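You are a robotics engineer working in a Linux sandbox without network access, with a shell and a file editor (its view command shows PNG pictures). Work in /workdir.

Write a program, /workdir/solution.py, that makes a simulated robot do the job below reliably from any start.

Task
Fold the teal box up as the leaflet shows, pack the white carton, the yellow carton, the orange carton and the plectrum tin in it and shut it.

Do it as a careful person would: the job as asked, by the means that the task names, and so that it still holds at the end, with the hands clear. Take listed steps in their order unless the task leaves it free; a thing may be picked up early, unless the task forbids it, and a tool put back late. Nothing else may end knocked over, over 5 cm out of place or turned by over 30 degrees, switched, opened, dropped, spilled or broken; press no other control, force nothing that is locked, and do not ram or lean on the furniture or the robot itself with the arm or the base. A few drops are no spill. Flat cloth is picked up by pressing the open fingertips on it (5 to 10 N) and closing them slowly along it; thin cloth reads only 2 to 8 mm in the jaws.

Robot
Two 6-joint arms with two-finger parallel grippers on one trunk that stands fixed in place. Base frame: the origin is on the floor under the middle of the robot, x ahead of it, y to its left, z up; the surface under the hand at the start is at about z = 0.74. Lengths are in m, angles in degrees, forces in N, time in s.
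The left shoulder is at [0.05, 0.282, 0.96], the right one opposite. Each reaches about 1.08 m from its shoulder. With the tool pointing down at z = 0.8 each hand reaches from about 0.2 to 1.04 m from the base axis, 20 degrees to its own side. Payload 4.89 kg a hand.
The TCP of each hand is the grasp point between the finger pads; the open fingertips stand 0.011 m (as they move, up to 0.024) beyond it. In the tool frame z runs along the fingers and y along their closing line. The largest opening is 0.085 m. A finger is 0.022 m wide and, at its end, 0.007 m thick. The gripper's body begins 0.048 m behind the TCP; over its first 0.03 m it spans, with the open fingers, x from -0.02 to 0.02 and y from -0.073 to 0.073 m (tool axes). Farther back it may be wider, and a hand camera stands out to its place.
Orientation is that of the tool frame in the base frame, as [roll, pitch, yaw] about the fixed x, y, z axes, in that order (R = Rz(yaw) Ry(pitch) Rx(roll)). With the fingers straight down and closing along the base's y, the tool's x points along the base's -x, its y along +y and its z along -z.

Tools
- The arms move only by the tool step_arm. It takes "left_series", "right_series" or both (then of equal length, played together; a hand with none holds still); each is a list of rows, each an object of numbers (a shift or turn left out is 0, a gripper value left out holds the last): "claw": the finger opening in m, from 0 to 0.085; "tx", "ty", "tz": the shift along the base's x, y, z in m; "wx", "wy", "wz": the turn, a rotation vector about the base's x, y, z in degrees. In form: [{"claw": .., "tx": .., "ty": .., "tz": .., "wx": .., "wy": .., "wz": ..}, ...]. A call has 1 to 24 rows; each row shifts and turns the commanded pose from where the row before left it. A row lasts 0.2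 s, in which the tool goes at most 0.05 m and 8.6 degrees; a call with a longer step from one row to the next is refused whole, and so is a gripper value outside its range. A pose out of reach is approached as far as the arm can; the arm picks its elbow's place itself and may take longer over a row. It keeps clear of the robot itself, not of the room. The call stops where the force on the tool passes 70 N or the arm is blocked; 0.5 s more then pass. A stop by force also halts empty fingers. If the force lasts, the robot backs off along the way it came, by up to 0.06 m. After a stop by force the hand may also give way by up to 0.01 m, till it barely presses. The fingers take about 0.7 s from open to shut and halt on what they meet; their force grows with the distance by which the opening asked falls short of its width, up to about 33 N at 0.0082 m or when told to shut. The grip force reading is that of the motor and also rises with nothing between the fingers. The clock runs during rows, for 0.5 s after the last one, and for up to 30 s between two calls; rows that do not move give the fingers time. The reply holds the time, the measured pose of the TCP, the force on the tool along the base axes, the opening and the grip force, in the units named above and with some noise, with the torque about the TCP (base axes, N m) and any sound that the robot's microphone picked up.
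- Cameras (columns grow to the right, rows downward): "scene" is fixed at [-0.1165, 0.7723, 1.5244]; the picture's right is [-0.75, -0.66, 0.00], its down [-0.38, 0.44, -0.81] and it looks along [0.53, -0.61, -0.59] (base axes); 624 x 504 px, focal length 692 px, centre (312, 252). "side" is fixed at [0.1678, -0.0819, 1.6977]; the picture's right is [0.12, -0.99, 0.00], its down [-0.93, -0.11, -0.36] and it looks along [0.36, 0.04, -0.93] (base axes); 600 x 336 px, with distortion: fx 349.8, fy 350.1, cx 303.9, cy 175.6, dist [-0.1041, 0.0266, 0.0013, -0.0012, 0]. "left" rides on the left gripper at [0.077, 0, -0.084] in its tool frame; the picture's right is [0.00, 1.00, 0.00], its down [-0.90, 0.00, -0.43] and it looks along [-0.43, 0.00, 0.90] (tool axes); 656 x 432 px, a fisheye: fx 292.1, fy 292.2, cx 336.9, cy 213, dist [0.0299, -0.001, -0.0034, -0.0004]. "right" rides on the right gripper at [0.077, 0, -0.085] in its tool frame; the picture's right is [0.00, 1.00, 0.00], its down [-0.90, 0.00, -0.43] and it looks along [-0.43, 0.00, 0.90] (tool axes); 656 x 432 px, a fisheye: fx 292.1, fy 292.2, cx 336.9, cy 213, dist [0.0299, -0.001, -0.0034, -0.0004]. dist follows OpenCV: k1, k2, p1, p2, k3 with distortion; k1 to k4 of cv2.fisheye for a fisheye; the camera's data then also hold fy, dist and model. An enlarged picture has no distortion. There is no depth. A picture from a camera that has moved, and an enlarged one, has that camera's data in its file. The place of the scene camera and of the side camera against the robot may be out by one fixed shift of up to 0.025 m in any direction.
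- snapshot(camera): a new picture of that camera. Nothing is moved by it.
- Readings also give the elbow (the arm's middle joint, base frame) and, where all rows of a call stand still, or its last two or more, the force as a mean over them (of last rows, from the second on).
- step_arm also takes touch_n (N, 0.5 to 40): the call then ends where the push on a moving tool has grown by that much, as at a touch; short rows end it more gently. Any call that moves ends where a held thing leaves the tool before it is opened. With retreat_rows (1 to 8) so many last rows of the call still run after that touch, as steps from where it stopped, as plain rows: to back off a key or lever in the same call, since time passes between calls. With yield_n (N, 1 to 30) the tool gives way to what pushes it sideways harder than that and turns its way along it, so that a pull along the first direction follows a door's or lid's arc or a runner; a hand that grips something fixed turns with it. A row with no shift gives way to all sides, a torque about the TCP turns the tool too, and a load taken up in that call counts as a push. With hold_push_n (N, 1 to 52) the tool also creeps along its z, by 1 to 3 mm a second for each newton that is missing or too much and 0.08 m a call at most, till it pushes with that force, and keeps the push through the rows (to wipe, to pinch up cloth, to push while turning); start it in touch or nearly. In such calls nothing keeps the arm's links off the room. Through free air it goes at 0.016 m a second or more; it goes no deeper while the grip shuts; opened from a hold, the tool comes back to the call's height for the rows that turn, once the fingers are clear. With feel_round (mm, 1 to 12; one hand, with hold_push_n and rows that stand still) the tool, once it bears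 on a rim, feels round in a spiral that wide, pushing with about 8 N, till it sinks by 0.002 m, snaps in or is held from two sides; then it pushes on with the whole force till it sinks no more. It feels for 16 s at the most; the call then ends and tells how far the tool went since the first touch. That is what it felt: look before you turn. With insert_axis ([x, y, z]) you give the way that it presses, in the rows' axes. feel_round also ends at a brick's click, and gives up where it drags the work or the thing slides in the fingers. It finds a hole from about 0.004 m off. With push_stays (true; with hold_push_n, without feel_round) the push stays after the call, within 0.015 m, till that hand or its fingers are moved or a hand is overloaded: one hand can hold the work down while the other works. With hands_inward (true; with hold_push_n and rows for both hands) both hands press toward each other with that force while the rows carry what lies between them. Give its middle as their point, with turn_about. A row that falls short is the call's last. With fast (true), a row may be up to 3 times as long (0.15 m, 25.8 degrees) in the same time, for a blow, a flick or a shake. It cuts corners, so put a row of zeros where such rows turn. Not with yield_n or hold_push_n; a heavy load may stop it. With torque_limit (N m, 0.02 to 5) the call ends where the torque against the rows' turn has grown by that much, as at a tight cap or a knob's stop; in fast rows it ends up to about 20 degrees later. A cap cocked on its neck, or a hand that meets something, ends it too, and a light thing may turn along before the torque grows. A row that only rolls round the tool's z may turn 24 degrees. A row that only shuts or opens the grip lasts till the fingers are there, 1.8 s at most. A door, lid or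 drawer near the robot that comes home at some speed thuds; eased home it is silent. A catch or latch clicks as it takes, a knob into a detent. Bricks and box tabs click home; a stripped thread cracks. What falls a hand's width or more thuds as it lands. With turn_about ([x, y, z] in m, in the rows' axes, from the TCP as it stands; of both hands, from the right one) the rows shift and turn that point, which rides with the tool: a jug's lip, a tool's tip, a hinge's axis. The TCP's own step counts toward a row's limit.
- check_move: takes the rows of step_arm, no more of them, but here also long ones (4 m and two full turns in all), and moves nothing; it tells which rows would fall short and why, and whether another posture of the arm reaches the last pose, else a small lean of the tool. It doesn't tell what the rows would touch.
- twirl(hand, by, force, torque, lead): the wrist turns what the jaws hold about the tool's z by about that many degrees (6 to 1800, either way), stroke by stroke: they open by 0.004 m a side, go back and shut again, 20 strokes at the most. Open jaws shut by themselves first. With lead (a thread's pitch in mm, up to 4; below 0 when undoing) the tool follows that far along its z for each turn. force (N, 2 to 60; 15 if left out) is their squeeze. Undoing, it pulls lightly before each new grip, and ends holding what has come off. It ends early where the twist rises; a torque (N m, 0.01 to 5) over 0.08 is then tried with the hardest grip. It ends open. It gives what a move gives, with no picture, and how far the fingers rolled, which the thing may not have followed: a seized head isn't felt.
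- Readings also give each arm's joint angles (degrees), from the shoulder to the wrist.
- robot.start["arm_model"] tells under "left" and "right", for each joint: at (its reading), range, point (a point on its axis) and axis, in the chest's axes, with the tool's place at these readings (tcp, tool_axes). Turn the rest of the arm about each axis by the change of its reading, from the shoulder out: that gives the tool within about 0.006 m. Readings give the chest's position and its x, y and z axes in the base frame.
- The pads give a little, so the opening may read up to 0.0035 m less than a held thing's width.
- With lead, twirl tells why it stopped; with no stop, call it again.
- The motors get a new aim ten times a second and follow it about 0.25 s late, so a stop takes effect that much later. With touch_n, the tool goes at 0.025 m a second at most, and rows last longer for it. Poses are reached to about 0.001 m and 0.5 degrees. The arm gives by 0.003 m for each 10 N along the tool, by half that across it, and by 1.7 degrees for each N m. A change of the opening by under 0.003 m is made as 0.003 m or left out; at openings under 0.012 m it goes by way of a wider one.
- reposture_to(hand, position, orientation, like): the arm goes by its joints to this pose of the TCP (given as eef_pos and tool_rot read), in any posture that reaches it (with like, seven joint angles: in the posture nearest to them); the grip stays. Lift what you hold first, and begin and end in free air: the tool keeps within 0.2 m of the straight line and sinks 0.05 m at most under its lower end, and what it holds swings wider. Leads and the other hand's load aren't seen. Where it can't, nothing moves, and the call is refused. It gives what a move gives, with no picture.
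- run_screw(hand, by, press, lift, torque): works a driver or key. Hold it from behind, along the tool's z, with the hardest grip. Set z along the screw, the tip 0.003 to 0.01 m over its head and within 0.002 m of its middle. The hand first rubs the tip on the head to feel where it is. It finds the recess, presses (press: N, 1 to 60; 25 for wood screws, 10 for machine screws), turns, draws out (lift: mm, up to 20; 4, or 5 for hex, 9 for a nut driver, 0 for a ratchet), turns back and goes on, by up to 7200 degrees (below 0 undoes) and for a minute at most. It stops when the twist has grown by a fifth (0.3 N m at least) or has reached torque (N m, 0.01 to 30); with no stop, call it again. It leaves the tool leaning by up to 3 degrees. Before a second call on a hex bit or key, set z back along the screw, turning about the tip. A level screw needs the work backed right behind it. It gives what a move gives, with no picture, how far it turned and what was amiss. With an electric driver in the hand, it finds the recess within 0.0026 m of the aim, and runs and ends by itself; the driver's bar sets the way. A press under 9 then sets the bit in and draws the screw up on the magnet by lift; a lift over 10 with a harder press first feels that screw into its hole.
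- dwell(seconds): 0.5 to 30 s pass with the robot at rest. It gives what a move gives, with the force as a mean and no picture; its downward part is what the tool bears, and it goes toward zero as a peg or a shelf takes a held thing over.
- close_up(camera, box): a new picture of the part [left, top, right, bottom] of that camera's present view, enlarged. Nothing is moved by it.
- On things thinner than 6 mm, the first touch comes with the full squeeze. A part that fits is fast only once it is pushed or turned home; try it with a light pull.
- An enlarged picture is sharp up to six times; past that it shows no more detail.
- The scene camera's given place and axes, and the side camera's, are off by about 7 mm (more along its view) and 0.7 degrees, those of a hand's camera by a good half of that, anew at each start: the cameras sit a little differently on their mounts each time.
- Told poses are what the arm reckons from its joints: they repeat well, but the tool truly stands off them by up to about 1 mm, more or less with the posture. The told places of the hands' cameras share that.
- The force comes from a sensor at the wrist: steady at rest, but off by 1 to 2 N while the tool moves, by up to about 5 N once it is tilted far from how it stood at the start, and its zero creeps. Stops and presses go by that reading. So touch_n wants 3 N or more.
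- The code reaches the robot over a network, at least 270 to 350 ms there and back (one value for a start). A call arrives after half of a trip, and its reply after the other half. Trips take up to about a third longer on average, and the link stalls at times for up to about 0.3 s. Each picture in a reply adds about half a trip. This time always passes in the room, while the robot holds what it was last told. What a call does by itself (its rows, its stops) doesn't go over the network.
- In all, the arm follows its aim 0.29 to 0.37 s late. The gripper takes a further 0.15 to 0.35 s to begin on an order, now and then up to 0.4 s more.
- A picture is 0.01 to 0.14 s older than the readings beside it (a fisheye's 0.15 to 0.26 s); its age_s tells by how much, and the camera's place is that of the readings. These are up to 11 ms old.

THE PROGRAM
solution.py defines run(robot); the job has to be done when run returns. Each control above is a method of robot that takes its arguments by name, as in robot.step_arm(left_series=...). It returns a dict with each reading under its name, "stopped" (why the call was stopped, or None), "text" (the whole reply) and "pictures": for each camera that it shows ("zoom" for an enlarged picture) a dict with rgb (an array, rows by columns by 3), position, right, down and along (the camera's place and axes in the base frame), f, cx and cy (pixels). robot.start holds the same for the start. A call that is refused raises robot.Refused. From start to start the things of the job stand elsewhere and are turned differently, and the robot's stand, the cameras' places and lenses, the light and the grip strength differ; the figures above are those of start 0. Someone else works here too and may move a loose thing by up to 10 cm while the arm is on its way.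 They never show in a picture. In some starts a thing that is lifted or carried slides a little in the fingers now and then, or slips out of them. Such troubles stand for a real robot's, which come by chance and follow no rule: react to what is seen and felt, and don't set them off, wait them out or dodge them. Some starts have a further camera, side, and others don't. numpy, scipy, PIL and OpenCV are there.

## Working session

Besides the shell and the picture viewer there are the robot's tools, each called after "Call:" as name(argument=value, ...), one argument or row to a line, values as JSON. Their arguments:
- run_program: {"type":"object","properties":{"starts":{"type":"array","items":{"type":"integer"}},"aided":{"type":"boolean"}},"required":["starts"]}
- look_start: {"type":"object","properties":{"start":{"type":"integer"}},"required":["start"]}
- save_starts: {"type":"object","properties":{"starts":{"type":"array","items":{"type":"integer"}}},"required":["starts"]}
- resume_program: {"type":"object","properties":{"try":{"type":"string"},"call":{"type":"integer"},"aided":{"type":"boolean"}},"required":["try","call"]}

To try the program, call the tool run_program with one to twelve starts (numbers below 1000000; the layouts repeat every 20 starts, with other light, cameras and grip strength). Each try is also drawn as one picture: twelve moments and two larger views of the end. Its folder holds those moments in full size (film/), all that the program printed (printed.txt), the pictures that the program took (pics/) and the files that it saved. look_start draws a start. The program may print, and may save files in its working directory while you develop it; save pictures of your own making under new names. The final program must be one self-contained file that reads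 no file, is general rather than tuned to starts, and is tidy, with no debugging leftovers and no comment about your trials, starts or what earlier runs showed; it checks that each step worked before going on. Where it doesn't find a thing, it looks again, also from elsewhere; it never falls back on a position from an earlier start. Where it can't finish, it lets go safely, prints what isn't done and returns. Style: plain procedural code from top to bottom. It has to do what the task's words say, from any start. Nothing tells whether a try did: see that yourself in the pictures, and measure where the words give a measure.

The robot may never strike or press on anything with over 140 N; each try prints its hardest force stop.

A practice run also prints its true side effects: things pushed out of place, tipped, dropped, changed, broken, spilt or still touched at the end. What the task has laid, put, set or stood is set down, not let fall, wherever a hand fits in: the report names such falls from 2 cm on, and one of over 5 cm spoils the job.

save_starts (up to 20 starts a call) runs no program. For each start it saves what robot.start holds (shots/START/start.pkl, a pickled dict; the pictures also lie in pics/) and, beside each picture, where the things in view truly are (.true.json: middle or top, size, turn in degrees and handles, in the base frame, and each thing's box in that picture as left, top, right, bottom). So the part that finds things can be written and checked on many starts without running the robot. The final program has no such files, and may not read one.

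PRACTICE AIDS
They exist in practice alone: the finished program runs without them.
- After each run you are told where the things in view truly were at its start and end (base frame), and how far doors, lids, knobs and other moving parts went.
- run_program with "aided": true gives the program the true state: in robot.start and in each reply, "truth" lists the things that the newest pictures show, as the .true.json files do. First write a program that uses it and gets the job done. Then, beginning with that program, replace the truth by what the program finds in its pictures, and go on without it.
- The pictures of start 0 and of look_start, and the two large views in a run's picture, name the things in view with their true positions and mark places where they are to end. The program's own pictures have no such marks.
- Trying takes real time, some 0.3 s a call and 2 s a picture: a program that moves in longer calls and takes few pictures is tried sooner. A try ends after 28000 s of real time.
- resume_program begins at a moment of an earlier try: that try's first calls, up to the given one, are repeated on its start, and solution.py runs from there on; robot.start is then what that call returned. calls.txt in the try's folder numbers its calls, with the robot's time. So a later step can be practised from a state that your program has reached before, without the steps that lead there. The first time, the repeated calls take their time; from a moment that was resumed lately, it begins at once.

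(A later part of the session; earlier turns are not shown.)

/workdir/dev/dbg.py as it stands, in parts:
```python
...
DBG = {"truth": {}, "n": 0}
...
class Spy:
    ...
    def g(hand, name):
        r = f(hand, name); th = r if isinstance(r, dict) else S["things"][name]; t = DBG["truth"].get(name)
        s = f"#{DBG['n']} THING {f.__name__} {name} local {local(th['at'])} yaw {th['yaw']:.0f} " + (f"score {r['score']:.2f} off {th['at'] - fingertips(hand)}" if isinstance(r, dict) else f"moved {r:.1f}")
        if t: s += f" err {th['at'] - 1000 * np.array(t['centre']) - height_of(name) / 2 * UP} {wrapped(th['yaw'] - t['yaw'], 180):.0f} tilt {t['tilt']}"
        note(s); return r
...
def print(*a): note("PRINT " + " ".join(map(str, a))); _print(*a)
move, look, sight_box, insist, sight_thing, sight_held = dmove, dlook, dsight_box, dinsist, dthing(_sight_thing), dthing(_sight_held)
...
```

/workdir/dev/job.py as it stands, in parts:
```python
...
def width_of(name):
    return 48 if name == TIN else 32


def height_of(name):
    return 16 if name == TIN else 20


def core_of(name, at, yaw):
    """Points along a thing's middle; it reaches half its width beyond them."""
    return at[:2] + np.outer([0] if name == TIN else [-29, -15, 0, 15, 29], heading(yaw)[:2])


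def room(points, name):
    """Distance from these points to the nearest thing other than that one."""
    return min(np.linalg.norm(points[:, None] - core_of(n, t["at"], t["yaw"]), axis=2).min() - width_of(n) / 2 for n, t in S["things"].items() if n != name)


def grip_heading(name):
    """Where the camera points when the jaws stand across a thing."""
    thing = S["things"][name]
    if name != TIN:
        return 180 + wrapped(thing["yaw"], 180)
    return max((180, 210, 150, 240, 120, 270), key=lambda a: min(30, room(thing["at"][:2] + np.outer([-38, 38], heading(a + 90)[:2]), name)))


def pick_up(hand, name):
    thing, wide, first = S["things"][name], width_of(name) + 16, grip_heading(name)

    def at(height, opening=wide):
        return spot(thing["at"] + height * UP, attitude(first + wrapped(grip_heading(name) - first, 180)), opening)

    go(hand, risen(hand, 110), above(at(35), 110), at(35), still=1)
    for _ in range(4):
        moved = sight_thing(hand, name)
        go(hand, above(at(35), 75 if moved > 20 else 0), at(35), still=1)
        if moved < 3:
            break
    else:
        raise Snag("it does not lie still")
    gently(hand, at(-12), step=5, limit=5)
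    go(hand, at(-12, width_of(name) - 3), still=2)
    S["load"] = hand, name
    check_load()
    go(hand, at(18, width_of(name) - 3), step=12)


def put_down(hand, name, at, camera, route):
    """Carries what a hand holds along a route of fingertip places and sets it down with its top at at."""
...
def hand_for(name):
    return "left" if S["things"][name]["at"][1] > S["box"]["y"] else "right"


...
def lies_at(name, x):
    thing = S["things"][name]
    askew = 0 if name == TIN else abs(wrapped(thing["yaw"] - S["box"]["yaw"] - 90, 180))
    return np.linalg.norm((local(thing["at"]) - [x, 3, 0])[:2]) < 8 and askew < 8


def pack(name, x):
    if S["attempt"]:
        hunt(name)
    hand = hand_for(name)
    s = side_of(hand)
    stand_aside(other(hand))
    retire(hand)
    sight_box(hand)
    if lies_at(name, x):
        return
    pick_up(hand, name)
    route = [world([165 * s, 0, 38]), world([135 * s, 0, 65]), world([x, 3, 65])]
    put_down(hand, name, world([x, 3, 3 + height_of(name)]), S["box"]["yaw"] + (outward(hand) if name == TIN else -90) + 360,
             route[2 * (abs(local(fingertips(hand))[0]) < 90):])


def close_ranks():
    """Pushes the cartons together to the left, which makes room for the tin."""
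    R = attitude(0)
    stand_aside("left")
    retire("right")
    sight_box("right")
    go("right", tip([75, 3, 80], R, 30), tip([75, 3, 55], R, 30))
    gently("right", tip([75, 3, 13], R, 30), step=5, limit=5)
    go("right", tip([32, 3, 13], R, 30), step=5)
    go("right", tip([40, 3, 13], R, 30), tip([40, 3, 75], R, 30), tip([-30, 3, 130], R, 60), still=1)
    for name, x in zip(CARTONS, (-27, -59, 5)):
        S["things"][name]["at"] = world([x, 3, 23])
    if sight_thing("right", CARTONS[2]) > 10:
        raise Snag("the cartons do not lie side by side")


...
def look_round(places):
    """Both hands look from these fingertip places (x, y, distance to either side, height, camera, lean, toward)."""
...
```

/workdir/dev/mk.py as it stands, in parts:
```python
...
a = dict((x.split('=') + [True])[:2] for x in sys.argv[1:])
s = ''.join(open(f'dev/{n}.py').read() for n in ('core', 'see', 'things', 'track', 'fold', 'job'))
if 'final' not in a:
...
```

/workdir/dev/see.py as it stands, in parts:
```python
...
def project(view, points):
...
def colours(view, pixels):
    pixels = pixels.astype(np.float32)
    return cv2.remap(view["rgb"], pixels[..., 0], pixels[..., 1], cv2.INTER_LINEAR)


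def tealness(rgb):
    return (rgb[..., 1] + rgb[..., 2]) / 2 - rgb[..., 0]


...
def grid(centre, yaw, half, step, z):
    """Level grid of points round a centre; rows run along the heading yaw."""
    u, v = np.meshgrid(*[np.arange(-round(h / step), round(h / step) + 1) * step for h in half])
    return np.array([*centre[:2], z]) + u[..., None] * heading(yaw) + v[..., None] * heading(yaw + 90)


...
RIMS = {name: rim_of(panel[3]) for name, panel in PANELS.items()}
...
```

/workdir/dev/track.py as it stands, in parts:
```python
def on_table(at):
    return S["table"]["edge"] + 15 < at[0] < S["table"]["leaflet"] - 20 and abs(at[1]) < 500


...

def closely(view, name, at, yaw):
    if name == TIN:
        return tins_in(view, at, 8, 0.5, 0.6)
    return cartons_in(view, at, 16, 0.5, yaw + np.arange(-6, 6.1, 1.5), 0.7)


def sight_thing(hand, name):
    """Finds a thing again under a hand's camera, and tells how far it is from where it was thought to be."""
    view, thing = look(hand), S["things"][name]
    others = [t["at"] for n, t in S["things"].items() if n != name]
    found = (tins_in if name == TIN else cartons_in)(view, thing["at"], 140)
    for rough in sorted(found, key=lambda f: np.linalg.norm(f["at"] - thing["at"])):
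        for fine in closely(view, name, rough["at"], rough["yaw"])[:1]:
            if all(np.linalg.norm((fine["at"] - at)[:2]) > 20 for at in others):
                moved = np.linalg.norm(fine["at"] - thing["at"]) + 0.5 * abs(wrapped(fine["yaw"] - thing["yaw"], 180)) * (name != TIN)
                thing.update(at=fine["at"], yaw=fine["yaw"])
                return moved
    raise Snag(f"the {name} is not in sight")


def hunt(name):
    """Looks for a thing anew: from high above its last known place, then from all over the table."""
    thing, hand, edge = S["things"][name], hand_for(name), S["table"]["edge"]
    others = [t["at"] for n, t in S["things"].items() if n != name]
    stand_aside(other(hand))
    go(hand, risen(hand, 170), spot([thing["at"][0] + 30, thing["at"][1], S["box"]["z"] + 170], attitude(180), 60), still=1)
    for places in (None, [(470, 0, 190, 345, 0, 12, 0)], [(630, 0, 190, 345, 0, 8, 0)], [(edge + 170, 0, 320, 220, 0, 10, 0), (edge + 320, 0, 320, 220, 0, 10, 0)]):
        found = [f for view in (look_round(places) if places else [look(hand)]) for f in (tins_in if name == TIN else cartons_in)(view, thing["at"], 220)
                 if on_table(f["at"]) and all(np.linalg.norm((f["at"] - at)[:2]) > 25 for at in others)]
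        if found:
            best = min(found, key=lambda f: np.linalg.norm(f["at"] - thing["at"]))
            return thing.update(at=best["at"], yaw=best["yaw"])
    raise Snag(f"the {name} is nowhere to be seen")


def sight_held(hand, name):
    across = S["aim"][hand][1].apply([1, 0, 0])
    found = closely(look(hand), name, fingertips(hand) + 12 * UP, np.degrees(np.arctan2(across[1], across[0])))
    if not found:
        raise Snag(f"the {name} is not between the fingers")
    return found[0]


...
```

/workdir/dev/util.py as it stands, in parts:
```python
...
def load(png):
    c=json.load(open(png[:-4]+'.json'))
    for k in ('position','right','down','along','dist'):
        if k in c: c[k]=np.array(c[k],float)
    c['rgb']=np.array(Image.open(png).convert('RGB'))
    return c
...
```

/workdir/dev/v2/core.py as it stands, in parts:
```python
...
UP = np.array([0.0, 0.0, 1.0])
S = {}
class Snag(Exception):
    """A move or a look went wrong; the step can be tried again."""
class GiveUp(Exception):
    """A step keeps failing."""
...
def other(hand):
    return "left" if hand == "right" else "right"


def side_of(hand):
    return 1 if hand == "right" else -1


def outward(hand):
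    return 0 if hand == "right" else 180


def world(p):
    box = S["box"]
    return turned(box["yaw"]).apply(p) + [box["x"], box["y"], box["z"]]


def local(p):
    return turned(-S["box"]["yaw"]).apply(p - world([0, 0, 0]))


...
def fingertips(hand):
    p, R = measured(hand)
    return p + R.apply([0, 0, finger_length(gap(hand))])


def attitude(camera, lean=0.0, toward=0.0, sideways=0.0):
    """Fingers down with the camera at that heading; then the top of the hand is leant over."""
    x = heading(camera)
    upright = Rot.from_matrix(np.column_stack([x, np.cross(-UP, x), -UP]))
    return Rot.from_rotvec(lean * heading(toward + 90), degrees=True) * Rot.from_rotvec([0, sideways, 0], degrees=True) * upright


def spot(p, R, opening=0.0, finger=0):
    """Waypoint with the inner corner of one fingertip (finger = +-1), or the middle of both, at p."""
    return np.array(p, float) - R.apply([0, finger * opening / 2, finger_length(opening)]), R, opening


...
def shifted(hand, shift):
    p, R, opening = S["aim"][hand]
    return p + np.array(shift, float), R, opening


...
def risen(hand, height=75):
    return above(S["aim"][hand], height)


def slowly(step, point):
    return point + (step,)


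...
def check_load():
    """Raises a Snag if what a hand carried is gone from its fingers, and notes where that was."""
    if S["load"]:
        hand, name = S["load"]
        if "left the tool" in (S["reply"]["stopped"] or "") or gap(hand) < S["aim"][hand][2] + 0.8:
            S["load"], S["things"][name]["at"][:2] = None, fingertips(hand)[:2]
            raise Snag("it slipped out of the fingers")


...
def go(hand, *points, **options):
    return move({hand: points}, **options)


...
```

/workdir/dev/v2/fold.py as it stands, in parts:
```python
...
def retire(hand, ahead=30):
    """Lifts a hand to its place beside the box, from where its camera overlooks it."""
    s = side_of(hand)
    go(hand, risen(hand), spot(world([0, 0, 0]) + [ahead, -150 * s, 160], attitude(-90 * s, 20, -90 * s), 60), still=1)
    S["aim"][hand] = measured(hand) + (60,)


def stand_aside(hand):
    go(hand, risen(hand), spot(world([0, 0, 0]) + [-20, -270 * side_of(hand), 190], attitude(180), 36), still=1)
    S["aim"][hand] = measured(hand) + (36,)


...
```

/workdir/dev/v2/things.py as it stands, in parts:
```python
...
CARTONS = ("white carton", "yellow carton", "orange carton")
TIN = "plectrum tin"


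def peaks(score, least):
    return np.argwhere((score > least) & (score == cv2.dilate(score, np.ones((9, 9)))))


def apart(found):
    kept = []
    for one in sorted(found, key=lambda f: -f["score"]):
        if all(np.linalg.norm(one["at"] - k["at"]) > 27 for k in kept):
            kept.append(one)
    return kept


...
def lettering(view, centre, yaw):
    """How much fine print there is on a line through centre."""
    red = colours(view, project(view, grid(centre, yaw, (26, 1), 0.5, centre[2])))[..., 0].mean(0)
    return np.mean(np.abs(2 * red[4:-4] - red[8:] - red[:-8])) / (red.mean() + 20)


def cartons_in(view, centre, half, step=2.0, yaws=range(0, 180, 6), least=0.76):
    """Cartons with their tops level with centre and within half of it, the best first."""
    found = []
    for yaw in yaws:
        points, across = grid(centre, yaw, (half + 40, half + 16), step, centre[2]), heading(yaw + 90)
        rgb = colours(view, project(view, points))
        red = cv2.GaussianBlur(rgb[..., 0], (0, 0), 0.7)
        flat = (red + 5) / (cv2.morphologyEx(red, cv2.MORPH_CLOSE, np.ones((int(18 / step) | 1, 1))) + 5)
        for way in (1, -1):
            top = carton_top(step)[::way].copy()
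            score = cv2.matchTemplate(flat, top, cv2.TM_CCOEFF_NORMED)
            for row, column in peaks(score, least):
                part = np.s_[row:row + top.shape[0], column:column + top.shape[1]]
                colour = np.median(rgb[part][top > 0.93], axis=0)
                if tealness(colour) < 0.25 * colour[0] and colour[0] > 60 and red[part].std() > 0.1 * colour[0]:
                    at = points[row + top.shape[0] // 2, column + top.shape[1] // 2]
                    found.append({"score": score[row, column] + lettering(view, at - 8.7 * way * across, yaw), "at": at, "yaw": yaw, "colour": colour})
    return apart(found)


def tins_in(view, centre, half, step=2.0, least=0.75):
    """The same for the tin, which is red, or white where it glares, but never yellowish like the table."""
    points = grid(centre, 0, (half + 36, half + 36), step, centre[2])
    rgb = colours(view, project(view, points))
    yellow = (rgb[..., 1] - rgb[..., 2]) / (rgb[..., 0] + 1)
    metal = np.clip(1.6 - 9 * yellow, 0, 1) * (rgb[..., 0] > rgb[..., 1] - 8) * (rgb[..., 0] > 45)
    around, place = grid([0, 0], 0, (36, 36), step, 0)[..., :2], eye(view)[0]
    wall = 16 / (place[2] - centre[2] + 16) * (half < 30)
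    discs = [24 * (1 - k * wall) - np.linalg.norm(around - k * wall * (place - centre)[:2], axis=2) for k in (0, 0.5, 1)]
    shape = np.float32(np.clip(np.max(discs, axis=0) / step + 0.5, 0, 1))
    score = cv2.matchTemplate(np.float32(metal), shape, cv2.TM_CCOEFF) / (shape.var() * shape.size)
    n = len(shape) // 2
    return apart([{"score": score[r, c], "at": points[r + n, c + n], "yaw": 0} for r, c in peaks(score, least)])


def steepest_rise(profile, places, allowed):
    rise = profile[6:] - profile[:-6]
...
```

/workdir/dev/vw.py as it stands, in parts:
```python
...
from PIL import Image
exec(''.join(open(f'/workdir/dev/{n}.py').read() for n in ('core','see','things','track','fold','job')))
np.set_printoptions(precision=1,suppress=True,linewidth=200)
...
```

View /tmp/m.png

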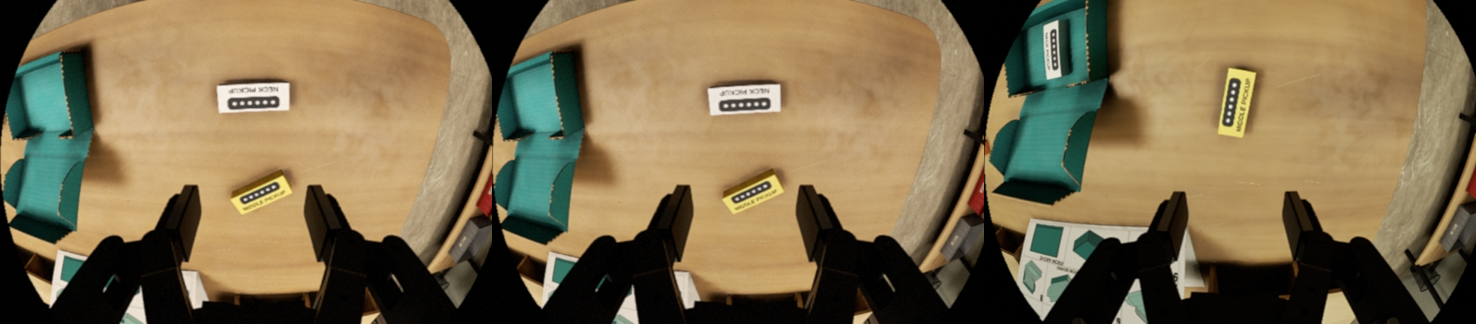

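```bash
cd /workdir && cat > dev/e5.py <<'E'


def drop(name, x, y=0):
    hand = hand_for(name); s = side_of(hand)
    stand_aside(other(hand)); retire(hand); sight_box(hand); pick_up(hand, name)
    R, opening = attitude(S["box"]["yaw"] + (outward(hand) if name == TIN else -90) + 360), S["aim"][hand][2]
    go(hand, *[spot(world(p), R, opening) for p in ([165 * s, 0, 38], [135 * s, 0, 65], [x * s, y, 65])], step=25, still=1)
    S["load"] = None
    go(hand, S["aim"][hand][:2] + (opening + 30,), still=3)
    S["things"][name]["at"][:2] = fingertips(hand)[:2]
    at = S["things"][name]["at"]
    go(hand, risen(hand, 170), spot([at[0] + 30, at[1], S["box"]["z"] + 170], attitude(180), 60), still=1)
    look(hand)
    t = DBG["truth"].get(name)
    print(name, x, t and (local(1000 * np.array(t["centre"])), t["yaw"], t["tilt"]))


def fill():
    S["station"] = None
    drop(CARTONS[0], 100); drop(CARTONS[1], 84); drop(CARTONS[2], 105); drop(TIN, 82)
    raise GiveUp("stop")
E
python3 dev/mk.py exp=e5 from=059_start57:14
```

```text
059_start57 call 228 t 571.1 ['228 571.5 s snapshot']
```

Call:
resume_program(
  try="059_start57",
  call=228,
  aided=true,
)

```text
start 57: the program ran to its end; ended at 701 s after 60 calls; force stops 0; side effects: po pickup0 was dropped, not set down; po pickup2 was dropped, not set down; po picks was dropped, not set down; white carton was let fall 5 cm into its place; yellow carton was let fall 5 cm into its place; orange carton was let fall 5 cm into its place; picture: runs/064_start57/film.png
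truly, at the start (base frame, m): teal box middle [0.613, 0.027, 0.741], turned -89.0 degrees; white carton middle [0.523, 0.243, 0.75], turned -71.0 degrees; teal box inside top [0.615, 0.027, 0.743], turned -89.0 degrees; yellow carton middle [0.631, 0.312, 0.75], turned -29.0 degrees; orange carton middle [0.619, -0.213, 0.75], turned 102.0 degrees; plectrum tin middle [0.591, -0.309, 0.748], turned 19.0 degrees; teal box left side middle [0.612, 0.141, 0.741], turned to 0.0 degrees (shut 90.0, open 0.0); teal box left back ear middle [0.693, 0.142, 0.741], turned to 0.0 degrees (shut 90.0, open 0.0); teal box left front ear middle [0.527, 0.14, 0.741], turned to -0.0 degrees (shut 90.0, open 0.0); teal box left lid wing middle [0.773, 0.132, 0.741], turned to 0.0 degrees (shut 90.0, open 0.0); teal box back wall middle [0.695, 0.028, 0.741], turned to -0.0 degrees (shut 90.0, open 0.0); teal box right side middle [0.615, -0.087, 0.741], turned to 0.0 degrees (shut 90.0, open 0.0); teal box right front ear middle [0.531, -0.088, 0.741], turned to -0.0 degrees (shut 90.0, open 0.0); teal box front wall middle [0.532, 0.026, 0.741], turned to -0.0 degrees (shut 90.0, open 0.0); teal box lid middle [0.772, 0.029, 0.741], turned to -0.0 degrees (shut 90.0, open 0.0); teal box right back ear middle [0.696, -0.086, 0.741], turned to 0.0 degrees (shut 90.0, open 0.0)
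truly, at the end (base frame, m): teal box middle [0.497, 0.014, 0.741], turned -91.0 degrees; white carton middle [0.496, 0.127, 0.756], turned 0.0 degrees; teal box inside top [0.498, 0.014, 0.743], turned -91.0 degrees; yellow carton middle [0.502, 0.081, 0.759], turned -4.0 degrees; orange carton middle [0.489, -0.098, 0.756], turned 174.0 degrees; plectrum tin middle [0.494, -0.019, 0.751], turned -105.0 degrees; teal box right side middle [0.494, -0.077, 0.764], turned to 90.8 degrees (shut 90.0, open 0.0); teal box left side middle [0.499, 0.105, 0.764], turned to 90.8 degrees (shut 90.0, open 0.0); teal box right lid wing middle [0.62, -0.076, 0.82], turned to 90.2 degrees (shut 90.0, open 0.0); teal box left lid wing middle [0.624, 0.098, 0.82], turned to 91.1 degrees (shut 90.0, open 0.0); teal box left front ear middle [0.442, 0.078, 0.764], turned to 89.6 degrees (shut 90.0, open 0.0); teal box right front ear middle [0.439, -0.047, 0.764], turned to 89.6 degrees (shut 90.0, open 0.0); teal box right back ear middle [0.552, -0.053, 0.764], turned to 86.9 degrees (shut 90.0, open 0.0); teal box left back ear middle [0.555, 0.079, 0.764], turned to 86.8 degrees (shut 90.0, open 0.0); teal box wall top middle [0.441, 0.016, 0.787], turned to 80.2 degrees (shut 90.0, open 0.0); teal box inner wall middle [0.444, 0.016, 0.766], turned to 98.8 degrees (shut 90.0, open 0.0)
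truly, parts that move: teal box left side turns from 90 (shut) to 0 (open) degrees: 0 at the start, 0 to 160.4 on the way, 90.8 at the end; teal box left back ear turns from 90 (shut) to 0 (open) degrees: 0 at the start, -77.3 to 149.2 on the way, 86.8 at the end; teal box left front ear turns from 90 (shut) to 0 (open) degrees: -0 at the start, -77.3 to 152.5 on the way, 89.6 at the end; teal box left lid wing turns from 90 (shut) to 0 (open) degrees: 0 at the start, 0 to 165.3 on the way, 91.1 at the end; teal box back wall turns from 90 (shut) to 0 (open) degrees: -0 at the start, -0.1 to 84.9 on the way, 40.2 at the end; teal box right side turns from 90 (shut) to 0 (open) degrees: 0 at the start, 0 to 160.2 on the way, 90.8 at the end; teal box right front ear turns from 90 (shut) to 0 (open) degrees: -0 at the start, -76.5 to 152.5 on the way, 89.6 at the end; teal box front wall turns from 90 (shut) to 0 (open) degrees: -0 at the start, -0.1 to 90.5 on the way, 89.5 at the end
white carton 100 (array([-113.3,   -1. ,   15.7]), 0.0, 90)
yellow carton 84 (array([-67.1,   5.1,  18.7]), -4.0, 90)
orange carton 105 (array([112.4,  -3.9,  15.7]), 174.0, 90)
plectrum tin 82 (array([34.1, -1.5, 10.7]), -105.0, 180)
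The job is not done: stop. That step and all after it are left.
```

```bash
cd /workdir && python3 - <<'E'
import pickle
from PIL import Image
f=open('runs/064_start57/views.pkl','rb'); V=[]
while True:
    try: V.append(pickle.load(f))
    except EOFError: break
V=[v for v in V if v['where'].startswith('drop')]
m=Image.new('RGB',(1312,800))
for i,v in enumerate(V): m.paste(Image.fromarray(v['view']['rgb']).crop((172,10,500,210)).resize((656,400),Image.LANCZOS),(656*(i%2),400*(i//2)))
m.save('/tmp/m.png')
E
```

```text
(no output)
```

View /tmp/m.png

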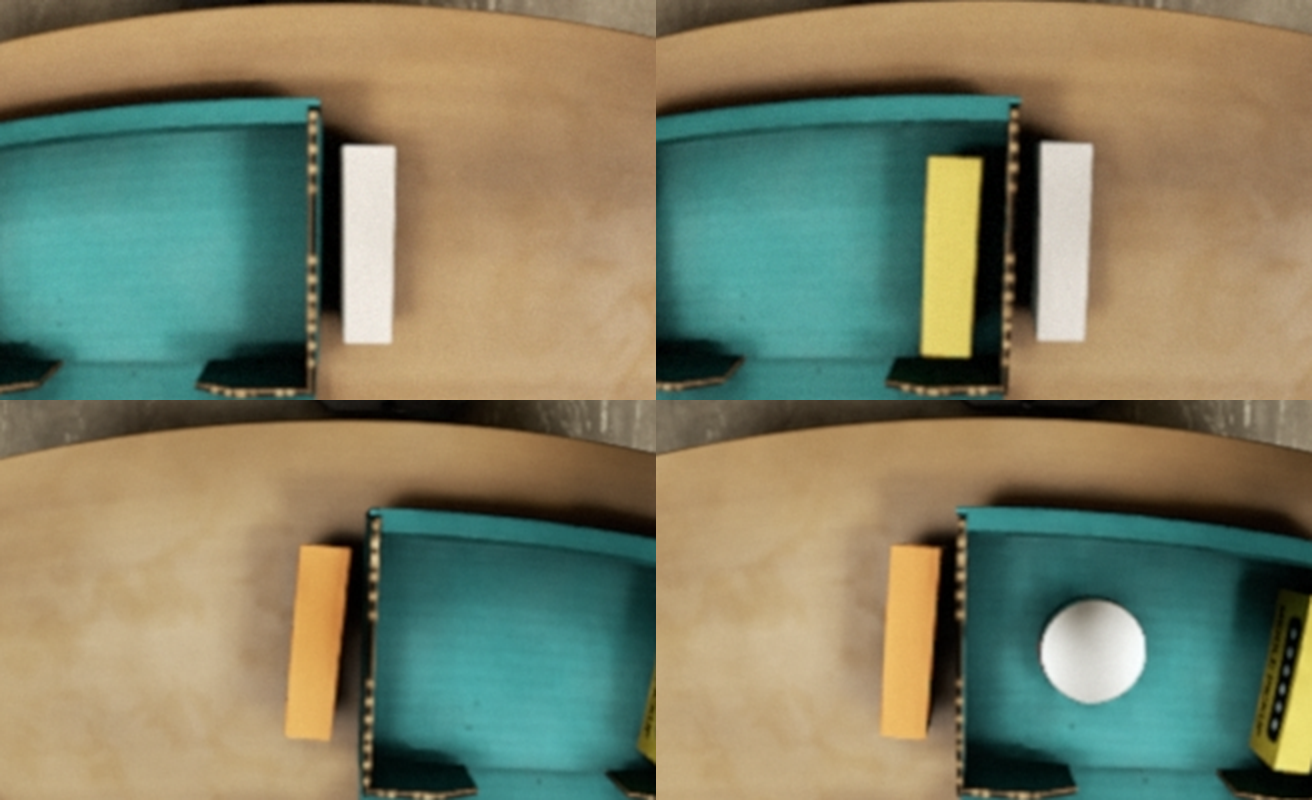

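```bash
cd /workdir && cp dev/{core,see,things,track,fold,job,dbg}.py dev/v2/ && python3 - <<'E'
def sub(a,b):
    fs=[f'dev/{n}.py' for n in ('core','see','things','track','fold','job') if a in open(f'dev/{n}.py').read()]
    assert len(fs)==1,(a,fs); s=open(fs[0]).read(); assert s.count(a)==1,(a,s.count(a)); open(fs[0],'w').write(s.replace(a,b))
sub('''TIN = "plectrum tin"
''','''TIN = "plectrum tin"
# Width and height of the tin, and of a carton in each way that it can lie.
SIZES = {"round": (48, 16), "face up": (32, 20), "face down": (32, 20), "on its side": (20, 32)}
''')
sub('''found.append({"score": score[row, column] + lettering(view, at - 8.7 * way * across, yaw), "at": at, "yaw": yaw, "colour": colour})
    return apart(found)
''','''found.append({"score": score[row, column] + lettering(view, at - 8.7 * way * across, yaw), "at": at, "yaw": yaw,
                                  "lie": "face up", "colour": colour})
    return apart(found)


def fallen_in(view, lie, centre, half, step=2.0, yaws=range(0, 180, 6), least=0.2):
    """The same for cartons that have fallen over and show a plain face: one even colour, with an edge all round."""
    u, v, _ = grid([0, 0], 0, (42, 20), step, 0).transpose(2, 0, 1)
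    beyond = np.array([u - 38, -u - 38, v - SIZES[lie][0] / 2, -v - SIZES[lie][0] / 2])
    strips = [(side == beyond.max(0)) & (abs(side - off) < 2) for off in (2, -2) for side in beyond]
    found = []
    for yaw in yaws:
        points = grid(centre, yaw, (half + 42, half + 20), step, centre[2])
        rgb = colours(view, project(view, points))
        face, *rims = [cv2.filter2D(rgb, -1, np.float32(mask / mask.sum())) for mask in [beyond.max(0) < -2, *strips]]
        contrast = np.linalg.norm(rims - face, axis=-1) / (face.max(-1) + 20)
        score = np.clip(contrast[:4] - 2 * contrast[4:], 0, 0.7).prod(0) ** 0.25 * (tealness(face) < 0) * (face[..., 0] > 90)
        found += [{"score": score[r, c], "at": points[r, c], "yaw": yaw, "lie": lie} for r, c in peaks(score, least)]
    return apart(found)
''')
sub('''"at": points[r + n, c + n], "yaw": 0}''','''"at": points[r + n, c + n], "yaw": 0, "lie": "round"}''')
sub('''def closely(view, name, at, yaw):
    if name == TIN:
        return tins_in(view, at, 8, 0.5, 0.6)
    return cartons_in(view, at, 16, 0.5, yaw + np.arange(-6, 6.1, 1.5), 0.7)
''','''def roughly(view, lie, at, half):
    if lie == "round":
        return tins_in(view, at, half)
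    return cartons_in(view, at, half) if lie == "face up" else fallen_in(view, lie, at, half)


def closely(view, lie, at, yaw):
    if lie == "round":
        return tins_in(view, at, 8, 0.5, 0.6)
    yaws = yaw + np.arange(-6, 6.1, 1.5)
    return cartons_in(view, at, 16, 0.5, yaws, 0.7) if lie == "face up" else fallen_in(view, lie, at, 16, 0.5, yaws)


def is_inside(at):
    return (abs(local(at)[:2]) < [90, 58]).all()


def resting(at, lie):
    """The middle of the top of a thing that lies there, on the table or on the box's floor."""
    return np.array([*at[:2], S["box"]["z"] + 3 * is_inside(at) + SIZES[lie][1]])


def is_unclaimed(at, name):
    return all(np.linalg.norm((at - thing["at"])[:2]) > 20 for n, thing in S["things"].items() if n != name)
''')
sub('''    others = [t["at"] for n, t in S["things"].items() if n != name]
    found = (tins_in if name == TIN else cartons_in)(view, thing["at"], 140)
    for rough in sorted(found, key=lambda f: np.linalg.norm(f["at"] - thing["at"])):
        for fine in closely(view, name, rough["at"], rough["yaw"])[:1]:
            if all(np.linalg.norm((fine["at"] - at)[:2]) > 20 for at in others):
''','''    for rough in sorted(roughly(view, thing["lie"], thing["at"], 140), key=lambda f: np.linalg.norm(f["at"] - thing["at"])):
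        for fine in closely(view, thing["lie"], rough["at"], rough["yaw"])[:1]:
            if is_unclaimed(fine["at"], name):
''')
sub('''    """Looks for a thing anew: from high above its last known place, then from all over the table."""
    thing, hand, edge = S["things"][name], hand_for(name), S["table"]["edge"]
    others = [t["at"] for n, t in S["things"].items() if n != name]
''','''    """Looks for a thing anew, however it lies: from high above its last known place, then from all over the table."""
    thing, hand, edge = S["things"][name], hand_for(name), S["table"]["edge"]
    lies = [lie for lie in SIZES if (lie == "round") == (name == TIN)]
''')
sub('''        found = [f for view in (look_round(places) if places else [look(hand)]) for f in (tins_in if name == TIN else cartons_in)(view, thing["at"], 220)
                 if on_table(f["at"]) and all(np.linalg.norm((f["at"] - at)[:2]) > 25 for at in others)]
        if found:
            best = min(found, key=lambda f: np.linalg.norm(f["at"] - thing["at"]))
            return thing.update(at=best["at"], yaw=best["yaw"])
''','''        found = [f for view in (look_round(places) if places else [look(hand)]) for lie in lies
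                 for f in roughly(view, lie, resting(thing["at"], lie), 220 if lie == lies[0] else 120)
                 if on_table(f["at"]) and is_unclaimed(f["at"], name)]
        if found:
            best = min(apart(found), key=lambda f: np.linalg.norm(f["at"] - thing["at"]))
            return thing.update(at=resting(best["at"], best["lie"]), yaw=best["yaw"], lie=best["lie"])
''')
sub('''closely(look(hand), name, fingertips(hand)''','''closely(look(hand), S["things"][name]["lie"], fingertips(hand)''')
sub('''    return 48 if name == TIN else 32
''','''    return SIZES[S["things"][name]["lie"]][0]
''')
sub('''    return 16 if name == TIN else 20
''','''    return SIZES[S["things"][name]["lie"]][1]
''')
sub('''    """Distance from these points to the nearest thing other than that one."""
    return min(np.linalg.norm(points[:, None] - core_of(n, t["at"], t["yaw"]), axis=2).min() - width_of(n) / 2 for n, t in S["things"].items() if n != name)
''','''    """Distance from these points to the box's walls or the nearest thing other than that one."""
    cores = [(core_of(n, t["at"], t["yaw"]), width_of(n)) for n, t in S["things"].items() if n != name] + [(world(RIMS["floor"][0])[:, :2], 8)]
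    return min(np.linalg.norm(points[:, None] - core, axis=2).min() - width / 2 for core, width in cores)
''')
sub('''def pick_up(hand, name):
''','''def make_room(hand, name):
    """Where the jaws do not fit round a thing, slides it clear under two fingertips. Gives how far it was moved."""
    thing, camera = S["things"][name], grip_heading(name)
    jaws = grid(thing["at"], camera, (12, width_of(name) / 2 + 15), 3, 0)[..., :2].reshape(-1, 2)
    if room(jaws, name) > 0:
        return 0
    core = core_of(name, thing["at"], thing["yaw"])
    shift = max(grid([0, 0], 0, (40, 40), 4, 0).reshape(-1, 3), key=lambda d: min(
        8, room(jaws + d[:2], name), room(core + d[:2], name) - width_of(name) / 2 + 8) - 0.05 * np.linalg.norm(d))
    if shift.any():
        top, R = thing["at"] + 3 * shift / np.linalg.norm(shift), attitude(camera + 90 * side_of(hand))
        go(hand, spot(top + 35 * UP, R, 20))
        if not go(hand, slowly(5, spot(top + 6 * UP, R, 20)), spot(top - 6 * UP, R, 20), step=2, touch_n=4):
            raise Snag("it is not under the fingers")
        go(hand, shifted(hand, shift), step=4, still=1)
        go(hand, shifted(hand, 35 * UP))
        thing["at"] = thing["at"] + shift
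    return np.linalg.norm(shift)


def pick_up(hand, name):
''')
sub('''    for _ in range(4):
        moved = sight_thing(hand, name)
''','''    for _ in range(5):
        moved = sight_thing(hand, name)
        if moved < 3:
            moved = make_room(hand, name)
''')
sub('''    if lies_at(name, x):
        return
    pick_up(hand, name)
    route = [world([165 * s, 0, 38]), world([135 * s, 0, 65]), world([x, 3, 65])]
    put_down(hand, name, world([x, 3, 3 + height_of(name)]), S["box"]["yaw"] + (outward(hand) if name == TIN else -90) + 360,
             route[2 * (abs(local(fingertips(hand))[0]) < 90):])
''','''    if not S["things"][name].pop("fell", False) and lies_at(name, x):
        return
    pick_up(hand, name)
    top = max(20, height_of(name))
    route = [world([165 * s, 0, top + 18]), world([135 * s, 0, top + 45]), world([x, 3, top + 45])]
    put_down(hand, name, world([x, 3, 3 + height_of(name)]), S["box"]["yaw"] + (outward(hand) if name == TIN else -90) + 360,
             route[2 * is_inside(fingertips(hand)):])
''')
sub('''            S["load"], S["things"][name]["at"][:2] = None, fingertips(hand)[:2]
''','''            S["load"] = None
            S["things"][name].update(at=fingertips(hand), fell=True)
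''')
sub('''    for name, x in zip(CARTONS, (-27, -59, 5)):
        S["things"][name]["at"] = world([x, 3, 23])
''','''    x = 21
    for name in ("orange carton", "white carton", "yellow carton"):
        S["things"][name]["at"] = world([x - width_of(name) / 2, 3, 3 + height_of(name)])
        x -= width_of(name)
''')
sub('''sight_thing("right", CARTONS[2]) > 10''','''sight_thing("right", "orange carton") > 10''')
E
python3 dev/mk.py final; cat > dev/t9.py <<'E'
import sys,pickle,glob,time; sys.path.insert(0,'/workdir'); import numpy as np, solution as m
np.set_printoptions(precision=1,suppress=True)
def load(d):
    f=open(glob.glob(f'/workdir/runs/{d}*')[0]+'/views.pkl','rb'); V=[]
    while True:
        try: V.append(pickle.load(f))
        except EOFError: return V
for d in sys.argv[2:]:
  for v in load(d):
    if not any(w in v['where'] for w in sys.argv[1].split(',')): continue
    view=dict(v['view']); g=v['gain']; view['rgb']=np.float32(np.minimum(view['rgb']*g,255*g[0])); m.S.update(box=v['box'],fix=v['fix'])
    out=[]
    for lie in m.SIZES:
        for f in m.roughly(view,lie,m.resting(v['tips'],lie),120):
            n,t=min(((n,t) for n,t in v['truth'].items() if 'carton' in n or 'tin' in n),key=lambda q:np.linalg.norm(1000*np.array(q[1]['centre'][:2])-f['at'][:2]),default=(None,None))
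            c=m.closely(view,lie,m.resting(f['at'],lie),f['yaw'])
            if n: out.append(f"{lie}:{f['score']:.2f} {n[:3]}/{t['tilt']} e{np.linalg.norm(f['at'][:2]-1000*np.array(t['centre'][:2])):.0f}"+(f" fine {c[0]['score']:.2f} e{np.linalg.norm(c[0]['at'][:2]-1000*np.array(t['centre'][:2])):.1f}" if c else ''))
            else: out.append(f"{lie}:{f['score']:.2f} nothing")
    print(d,v['n'],v['where'][:11],' | '.join(out))
E
time python3 dev/t9.py drop 064
```

```text
064 231 sight_box<d round:0.78 whi/0 e19 fine 0.76 e19.5 | on its side:0.22 whi/0 e105
064 241 drop<fill face down:0.23 whi/90 e126 fine 0.24 e92.1 | on its side:0.49 whi/90 e2 fine 0.44 e4.7 | on its side:0.22 whi/90 e168 | on its side:0.21 whi/90 e179
064 244 sight_box<d face down:0.36 whi/90 e7 fine 0.34 e5.1 | on its side:0.34 whi/90 e4 fine 0.37 e3.1 | on its side:0.22 whi/90 e122
064 258 drop<fill face down:0.22 whi/90 e174 | on its side:0.54 yel/90 e1 fine 0.51 e0.5 | on its side:0.48 whi/90 e1 fine 0.43 e2.0 | on its side:0.21 ora/0 e123
064 261 sight_box<d face up:1.02 ora/0 e8 fine 1.08 e0.7
064 272 drop<fill on its side:0.21 ora/90 e172
064 275 sight_box<d on its side:0.21 ora/90 e134
064 285 drop<fill round:0.86 ple/180 e2 fine 0.79 e2.8 | on its side:0.31 whi/90 e23 | on its side:0.27 whi/90 e78 | on its side:0.23 whi/90 e38 | on its side:0.22 ora/90 e1 fine 0.22 e2.6
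real	0m37.781s
user	0m37.613s
sys	0m0.144s
```

```bash
cd /workdir && cat > /tmp/a.py <<'E'
import sys; sys.argv=['','x']; exec(open('/workdir/dev/t9.py').read())
V=[v for v in load('064') if 'drop<' in v['where']]
for v in V:
    view=dict(v['view']); g=v['gain']; view['rgb']=np.float32(np.minimum(view['rgb']*g,255*g[0])); m.S.update(box=v['box'],fix=v['fix'])
    for f in m.fallen_in(view,'on its side',m.resting(v['tips'],'on its side'),100,least=0.13)[:6]:
        c=m.colours(view,m.project(view,m.grid(f['at'],f['yaw'],(30,6),2,f['at'][2]))).reshape(-1,3)
        print(v['n'],f"{f['score']:.2f}",m.local(f['at']),f['yaw'],c.mean(0),c.std(0).max().round(1),(100*c.mean(0)/c.mean(0)[0])[1:])
print({n:(t.get('colour'),(100*t['colour']/t['colour'][0])[1:]) for n,t in V[0]['things'].items() if 'colour' in t})
import os
for d in sorted(glob.glob('/workdir/runs/05[789]*'))[::2]:
    W=load(os.path.basename(d)); T=W[-1]['things']
    print(d[-7:],*[(t['colour'][0].round(),(100*t['colour']/t['colour'][0])[1:]) for n,t in T.items() if 'colour' in t])
E
python3 /tmp/a.py 2>&1 | sed 's/np.float32//g; s/array//g; s/, dtype=float32//g'
```

```text
241 0.49 [-113.6    1.3   32. ] 0 [215.2 219.6 210.6] 3.0 [102.1  97.9]
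241 0.13 [-239.   115.8   32. ] 90 [153.8 129.9  85.4] 38.5 [84.5 55.6]
258 0.54 [-66.5   6.   35. ] 174 [206.8 199.4 102.3] 2.9 [96.4 49.5]
258 0.48 [-112.    -0.7   35. ] 0 [200.3 204.1 195.1] 4.7 [101.9  97.4]
258 0.18 [-123.9  159.9   35. ] 78 [170.  148.6 103.4] 3.4 [87.4 60.8]
258 0.13 [-219.3  114.3   35. ] 84 [173.1 154.3 113.7] 2.4 [89.2 65.7]
272 0.14 [113.8   1.2  32. ] 174 [236.7 178.8  91.1] 12.5 [75.5 38.5]
272 0.13 [  45.8 -106.1   32. ] 174 [74.4 58.8 36.7] 75.0 [79.  49.4]
285 0.22 [114.4  -4.4  35. ] 174 [246.2 192.  102.2] 6.8 [78.  41.5]
285 0.18 [-90.4 -13.9  35. ] 60 [152.3 157.  117.2] 105.5 [103.1  77. ]
285 0.17 [-84.5  14.7  35. ] 54 [148.1 153.7 104.6] 104.0 [103.8  70.6]
285 0.13 [  20.5 -107.7   35. ] 174 [73.1 57.3 36. ] 70.7 [78.4 49.2]
{'white carton': (([231.2, 233.6, 226.6]), ([101.1,  98. ])), 'yellow carton': (([228.7, 224.1, 137.1]), ([98. , 59.9])), 'orange carton': (([254.1, 212. , 129.7]), ([83.4, 51.1]))}
start43 ((217.0), ([97.9, 90.7])) ((249.0), ([106.2,  62.1])) ((268.0), ([84.4, 50.5]))
start46 ((263.0), ([99.8, 95.4])) ((259.0), ([95.7, 60. ])) ((270.0), ([83.3, 57. ]))
start45 ((238.0), ([99.7, 96.9])) ((257.0), ([96.1, 56.8])) ((229.0), ([67.6, 33.8]))
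start49 ((226.0), ([102.3, 102. ])) ((252.0), ([97.2, 53.6])) ((274.0), ([83.9, 56.4]))
start51 ((230.0), ([97.6, 88.1])) ((230.0), ([96.3, 70.1])) ((253.0), ([87.4, 62.8]))
start53 ((231.0), ([97.4, 94.5])) ((242.0), ([95.2, 68.6])) ((246.0), ([91. , 70.5]))
start55 ((236.0), ([98.4, 92.2])) ((246.0), ([97.8, 62.2])) ((288.0), ([88.6, 65.8]))
start57 ((231.0), ([101.1,  98. ])) ((229.0), ([98. , 59.9])) ((254.0), ([83.4, 51.1]))
start59 ((264.0), ([102.3, 102. ])) ((270.0), ([100.2,  60. ])) ((260.0), ([86.6, 61.9]))
```

```bash
cd /workdir && cat > dev/ed.py <<'E'
def sub(a,b):
    fs=[f'/workdir/dev/{n}.py' for n in ('core','see','things','track','fold','job') if a in open(f'/workdir/dev/{n}.py').read()]
    assert len(fs)==1,(a,fs); s=open(fs[0]).read(); assert s.count(a)==1,(a,s.count(a)); open(fs[0],'w').write(s.replace(a,b))
E
python3 - <<'E'
import sys; sys.path.insert(0,'/workdir/dev'); from ed import sub
sub('''    strips = [(side == beyond.max(0)) & (abs(side - off) < 2) for off in (2, -2) for side in beyond]
''','''    masks = [beyond.max(0) < -2] + [(side == beyond.max(0)) & (abs(side - off) < 2) for off in (2, -2) for side in beyond]
''')
sub('''        face, *rims = [cv2.filter2D(rgb, -1, np.float32(mask / mask.sum())) for mask in [beyond.max(0) < -2, *strips]]
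        contrast = np.linalg.norm(rims - face, axis=-1) / (face.max(-1) + 20)
        score = np.clip(contrast[:4] - 2 * contrast[4:], 0, 0.7).prod(0) ** 0.25 * (tealness(face) < 0) * (face[..., 0] > 90)
''','''        face, *rims = [cv2.filter2D(rgb, -1, np.float32(mask / mask.sum())) for mask in masks]
        red = face[..., 0]
        even = cv2.filter2D(rgb[..., 0] ** 2, -1, np.float32(masks[0] / masks[0].sum())) < 1.015 * red ** 2
        contrast = np.linalg.norm(rims - face, axis=-1) / (red + 20)
        edges = np.maximum(contrast[:4] - contrast[4:], 0.001)
        score = even * (red > 90) * (tealness(face) < 0.1 * red) / np.mean(1 / edges, axis=0)
''')
sub('step=2.0, yaws=range(0, 180, 6), least=0.2)','step=2.0, yaws=range(0, 180, 5), least=0.1)')
E
python3 dev/mk.py final; python3 dev/t9.py drop 064;  python3 dev/t9.py pick_up 059_start53 059_start56 | cut -c1-200
```

```text
064 231 sight_box<d round:0.78 whi/0 e19 fine 0.76 e19.5 | face down:0.15 whi/0 e148 fine 0.15 e148.3 | face down:0.14 whi/0 e185 | face down:0.14 whi/0 e108 fine 0.15 e106.5 | face down:0.13 whi/0 e224 | face down:0.13 whi/0 e53 fine 0.15 e52.6 | face down:0.13 whi/0 e205 | face down:0.10 whi/0 e87 | on its side:0.26 whi/0 e160 | on its side:0.18 whi/0 e106 fine 0.16 e105.7 | on its side:0.16 whi/0 e137 fine 0.16 e137.7 | on its side:0.14 whi/0 e174 fine 0.13 e172.0 | on its side:0.14 whi/0 e57 fine 0.13 e52.4 | on its side:0.14 whi/0 e236 | on its side:0.13 whi/0 e252 fine 0.13 e282.6 | on its side:0.12 whi/0 e160 fine 0.11 e159.8 | on its side:0.12 whi/0 e82 fine 0.12 e147.6 | on its side:0.11 whi/0 e209
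064 241 drop<fill face down:0.28 whi/90 e138 fine 0.25 e136.8 | face down:0.23 whi/90 e194 fine 0.23 e151.7 | face down:0.21 whi/90 e101 fine 0.26 e137.3 | face down:0.21 whi/90 e167 fine 0.23 e129.2 | face down:0.14 whi/90 e89 fine 0.22 e99.7 | on its side:0.48 whi/90 e2 fine 0.43 e2.3 | on its side:0.21 whi/90 e121 fine 0.21 e118.8 | on its side:0.21 whi/90 e100 fine 0.21 e109.1 | on its side:0.20 whi/90 e171 fine 0.15 e126.5 | on its side:0.19 whi/90 e162 fine 0.18 e108.2 | on its side:0.17 whi/90 e203 fine 0.15 e196.3 | on its side:0.16 whi/90 e87 fine 0.20 e114.3 | on its side:0.14 yel/0 e63 fine 0.21 e64.5 | on its side:0.13 whi/90 e129 fine 0.22 e170.4 | on its side:0.11 whi/90 e148 fine 0.20 e110.1 | on its side:0.11 whi/90 e185 fine 0.15 e135.4 | on its side:0.10 whi/90 e80 fine 0.16 e49.0 | on its side:0.10 yel/0 e60 fine 0.14 e45.2 | on its side:0.10 yel/0 e31 fine 0.17 e86.2
064 244 sight_box<d face down:0.15 whi/90 e79 fine 0.15 e78.6 | face down:0.14 whi/90 e122 fine 0.16 e123.6 | face down:0.13 whi/90 e120 | face down:0.13 whi/90 e111 | face down:0.12 whi/90 e117 | face down:0.10 whi/90 e115 | on its side:0.42 whi/90 e4 fine 0.43 e0.8 | on its side:0.21 whi/90 e186 fine 0.20 e217.1 | on its side:0.17 whi/90 e74 fine 0.17 e73.6 | on its side:0.15 whi/90 e124 fine 0.16 e124.3 | on its side:0.13 whi/90 e141 fine 0.12 e175.6 | on its side:0.13 whi/90 e98 fine 0.13 e101.4 | on its side:0.11 whi/90 e107 fine 0.11 e107.4 | on its side:0.11 whi/90 e148 fine 0.10 e105.6
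064 258 drop<fill face down:0.26 yel/90 e103 fine 0.24 e92.1 | face down:0.24 yel/90 e170 fine 0.21 e125.4 | face down:0.21 yel/90 e94 fine 0.24 e112.1 | face down:0.20 whi/90 e162 fine 0.14 e162.2 | face down:0.13 whi/90 e82 fine 0.12 e83.0 | face down:0.11 whi/90 e77 fine 0.12 e77.4 | face down:0.10 whi/90 e123 fine 0.11 e96.6 | on its side:0.56 yel/90 e2 fine 0.49 e0.7 | on its side:0.49 whi/90 e1 fine 0.41 e1.8 | on its side:0.24 ora/0 e118 | on its side:0.24 ora/0 e161 | on its side:0.24 ora/0 e123 fine 0.14 e120.5 | on its side:0.23 whi/90 e159 fine 0.15 e117.6 | on its side:0.21 yel/90 e100 fine 0.21 e100.3 | on its side:0.20 ora/0 e136 | on its side:0.18 yel/90 e143 fine 0.18 e95.6 | on its side:0.18 yel/90 e91 fine 0.21 e108.0 | on its side:0.18 whi/90 e157 fine 0.16 e159.1 | on its side:0.17 whi/90 e87 fine 0.20 e103.5 | on its side:0.13 yel/90 e116 fine 0.20 e109.7 | on its side:0.13 whi/90 e128 fine 0.15 e150.7 | on its side:0.12 whi/90 e120 fine 0.20 e156.6 | on its side:0.10 yel/90 e75 fine 0.44 e6.9
064 261 sight_box<d face up:1.02 ora/0 e8 fine 1.08 e0.7 | face down:0.16 yel/90 e208 fine 0.10 e175.2 | face down:0.16 ple/0 e180 fine 0.16 e178.5 | face down:0.12 yel/90 e195 | face down:0.11 yel/90 e170 | face down:0.11 yel/90 e182 | face down:0.11 ora/0 e64 fine 0.11 e62.6 | face down:0.11 yel/90 e224 fine 0.14 e225.8 | on its side:0.18 ple/0 e167 fine 0.17 e167.7 | on its side:0.16 yel/90 e203 fine 0.10 e237.2 | on its side:0.15 ora/0 e200 fine 0.14 e200.3 | on its side:0.14 yel/90 e126 fine 0.17 e122.6 | on its side:0.14 ora/0 e64 fine 0.14 e64.8 | on its side:0.12 ora/0 e123 fine 0.11 e122.1 | on its side:0.12 yel/90 e227 fine 0.12 e205.2 | on its side:0.12 yel/90 e251 fine 0.12 e247.1 | on its side:0.12 yel/90 e100 fine 0.14 e123.3 | on its side:0.11 yel/90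 e171 | on its side:0.11 yel/90 e152 | on its side:0.10 ora/0 e10
064 272 drop<fill face down:0.20 ora/90 e91 fine 0.20 e89.7 | face down:0.18 yel/90 e87 fine 0.21 e123.6 | face down:0.13 yel/90 e95 fine 0.13 e95.3 | face down:0.13 ora/90 e72 fine 0.13 e71.6 | face down:0.11 ora/90 e172 fine 0.14 e167.4 | face down:0.11 yel/90 e134 fine 0.16 e97.5 | face down:0.11 ora/90 e73 fine 0.11 e73.2 | on its side:0.31 whi/90 e70 fine 0.19 e133.6 | on its side:0.20 ora/90 e5 fine 0.19 e5.3 | on its side:0.20 yel/90 e131 fine 0.17 e95.5 | on its side:0.20 ora/90 e83 fine 0.20 e84.7 | on its side:0.16 ora/90 e163 fine 0.13 e215.7 | on its side:0.16 ora/90 e123 fine 0.21 e157.9 | on its side:0.15 ora/90 e70 fine 0.20 e86.6 | on its side:0.13 ora/90 e106 fine 0.19 e92.5 | on its side:0.13 yel/90 e109 fine 0.11 e135.1 | on its side:0.11 ora/90 e33 fine 0.19 e5.4
064 275 sight_box<d face down:0.16 ora/90 e161 | face down:0.16 ora/90 e121 fine 0.15 e124.2 | face down:0.12 ora/90 e113 | face down:0.12 ora/90 e94 fine 0.12 e132.6 | face down:0.10 ora/90 e157 | on its side:0.39 ora/90 e5 fine 0.34 e5.1 | on its side:0.16 ora/90 e147 fine 0.12 e146.4 | on its side:0.15 ora/90 e136 fine 0.17 e137.1 | on its side:0.14 ora/90 e126 fine 0.13 e128.3 | on its side:0.14 ora/90 e132 fine 0.10 e133.6 | on its side:0.14 ora/90 e115 fine 0.16 e114.2 | on its side:0.12 ora/90 e105 fine 0.11 e106.1 | on its side:0.11 ora/90 e97 fine 0.10 e97.1 | on its side:0.11 ora/90 e118 | on its side:0.11 ora/90 e118 | on its side:0.11 ora/90 e88 fine 0.11 e87.9 | on its side:0.11 ora/90 e148 fine 0.10 e148.1 | on its side:0.10 ora/90 e86 fine 0.10 e101.4
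064 285 drop<fill round:0.86 ple/180 e2 fine 0.79 e2.8 | face down:0.37 yel/90 e124 fine 0.18 e88.7 | face down:0.23 ple/180 e84 fine 0.28 e101.2 | face down:0.19 ora/90 e85 fine 0.25 e119.6 | face down:0.19 ora/90 e167 fine 0.17 e205.1 | face down:0.15 whi/90 e99 | face down:0.15 ora/90 e155 fine 0.14 e153.1 | face down:0.15 whi/90 e96 | face down:0.14 ora/90 e203 fine 0.14 e183.7 | face down:0.12 ora/90 e129 fine 0.12 e153.7 | face down:0.11 ora/90 e72 fine 0.12 e72.2 | on its side:0.50 yel/90 e2 fine 0.49 e3.4 | on its side:0.41 whi/90 e24 fine 0.11 e35.6 | on its side:0.31 whi/90 e48 | on its side:0.30 whi/90 e97 fine 0.12 e96.0 | on its side:0.28 whi/90 e80 | on its side:0.24 whi/90 e20 | on its side:0.24 ora/90 e2 fine 0.22 e4.0 | on its side:0.23 yel/90 e126 fine 0.19 e90.1 | on its side:0.21 ple/180 e83 fine 0.21 e82.7 | on its side:0.20 ora/90 e147 fine 0.13 e192.1 | on its side:0.19 ora/90 e194 fine 0.14 e176.2 | on its side:0.19 ora/90 e86 fine 0.20 e95.3 | on its side:0.17 whi/90 e67 fine 0.26 e128.4 | on its side:0.17 ora/90 e148 fine 0.16 e149.8 | on its side:0.15 yel/90 e100 fine 0.13 e129.6 | on its side:0.13 ora/90 e70 fine 0.18 e87.9 | on its side:0.12 ora/90 e119 fine 0.16 e159.6 | on its side:0.11 whi/90 e95 fine 0.12 e99.2 | on its side:0.11 ora/90 e32 fine 0.24 e25.8
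```

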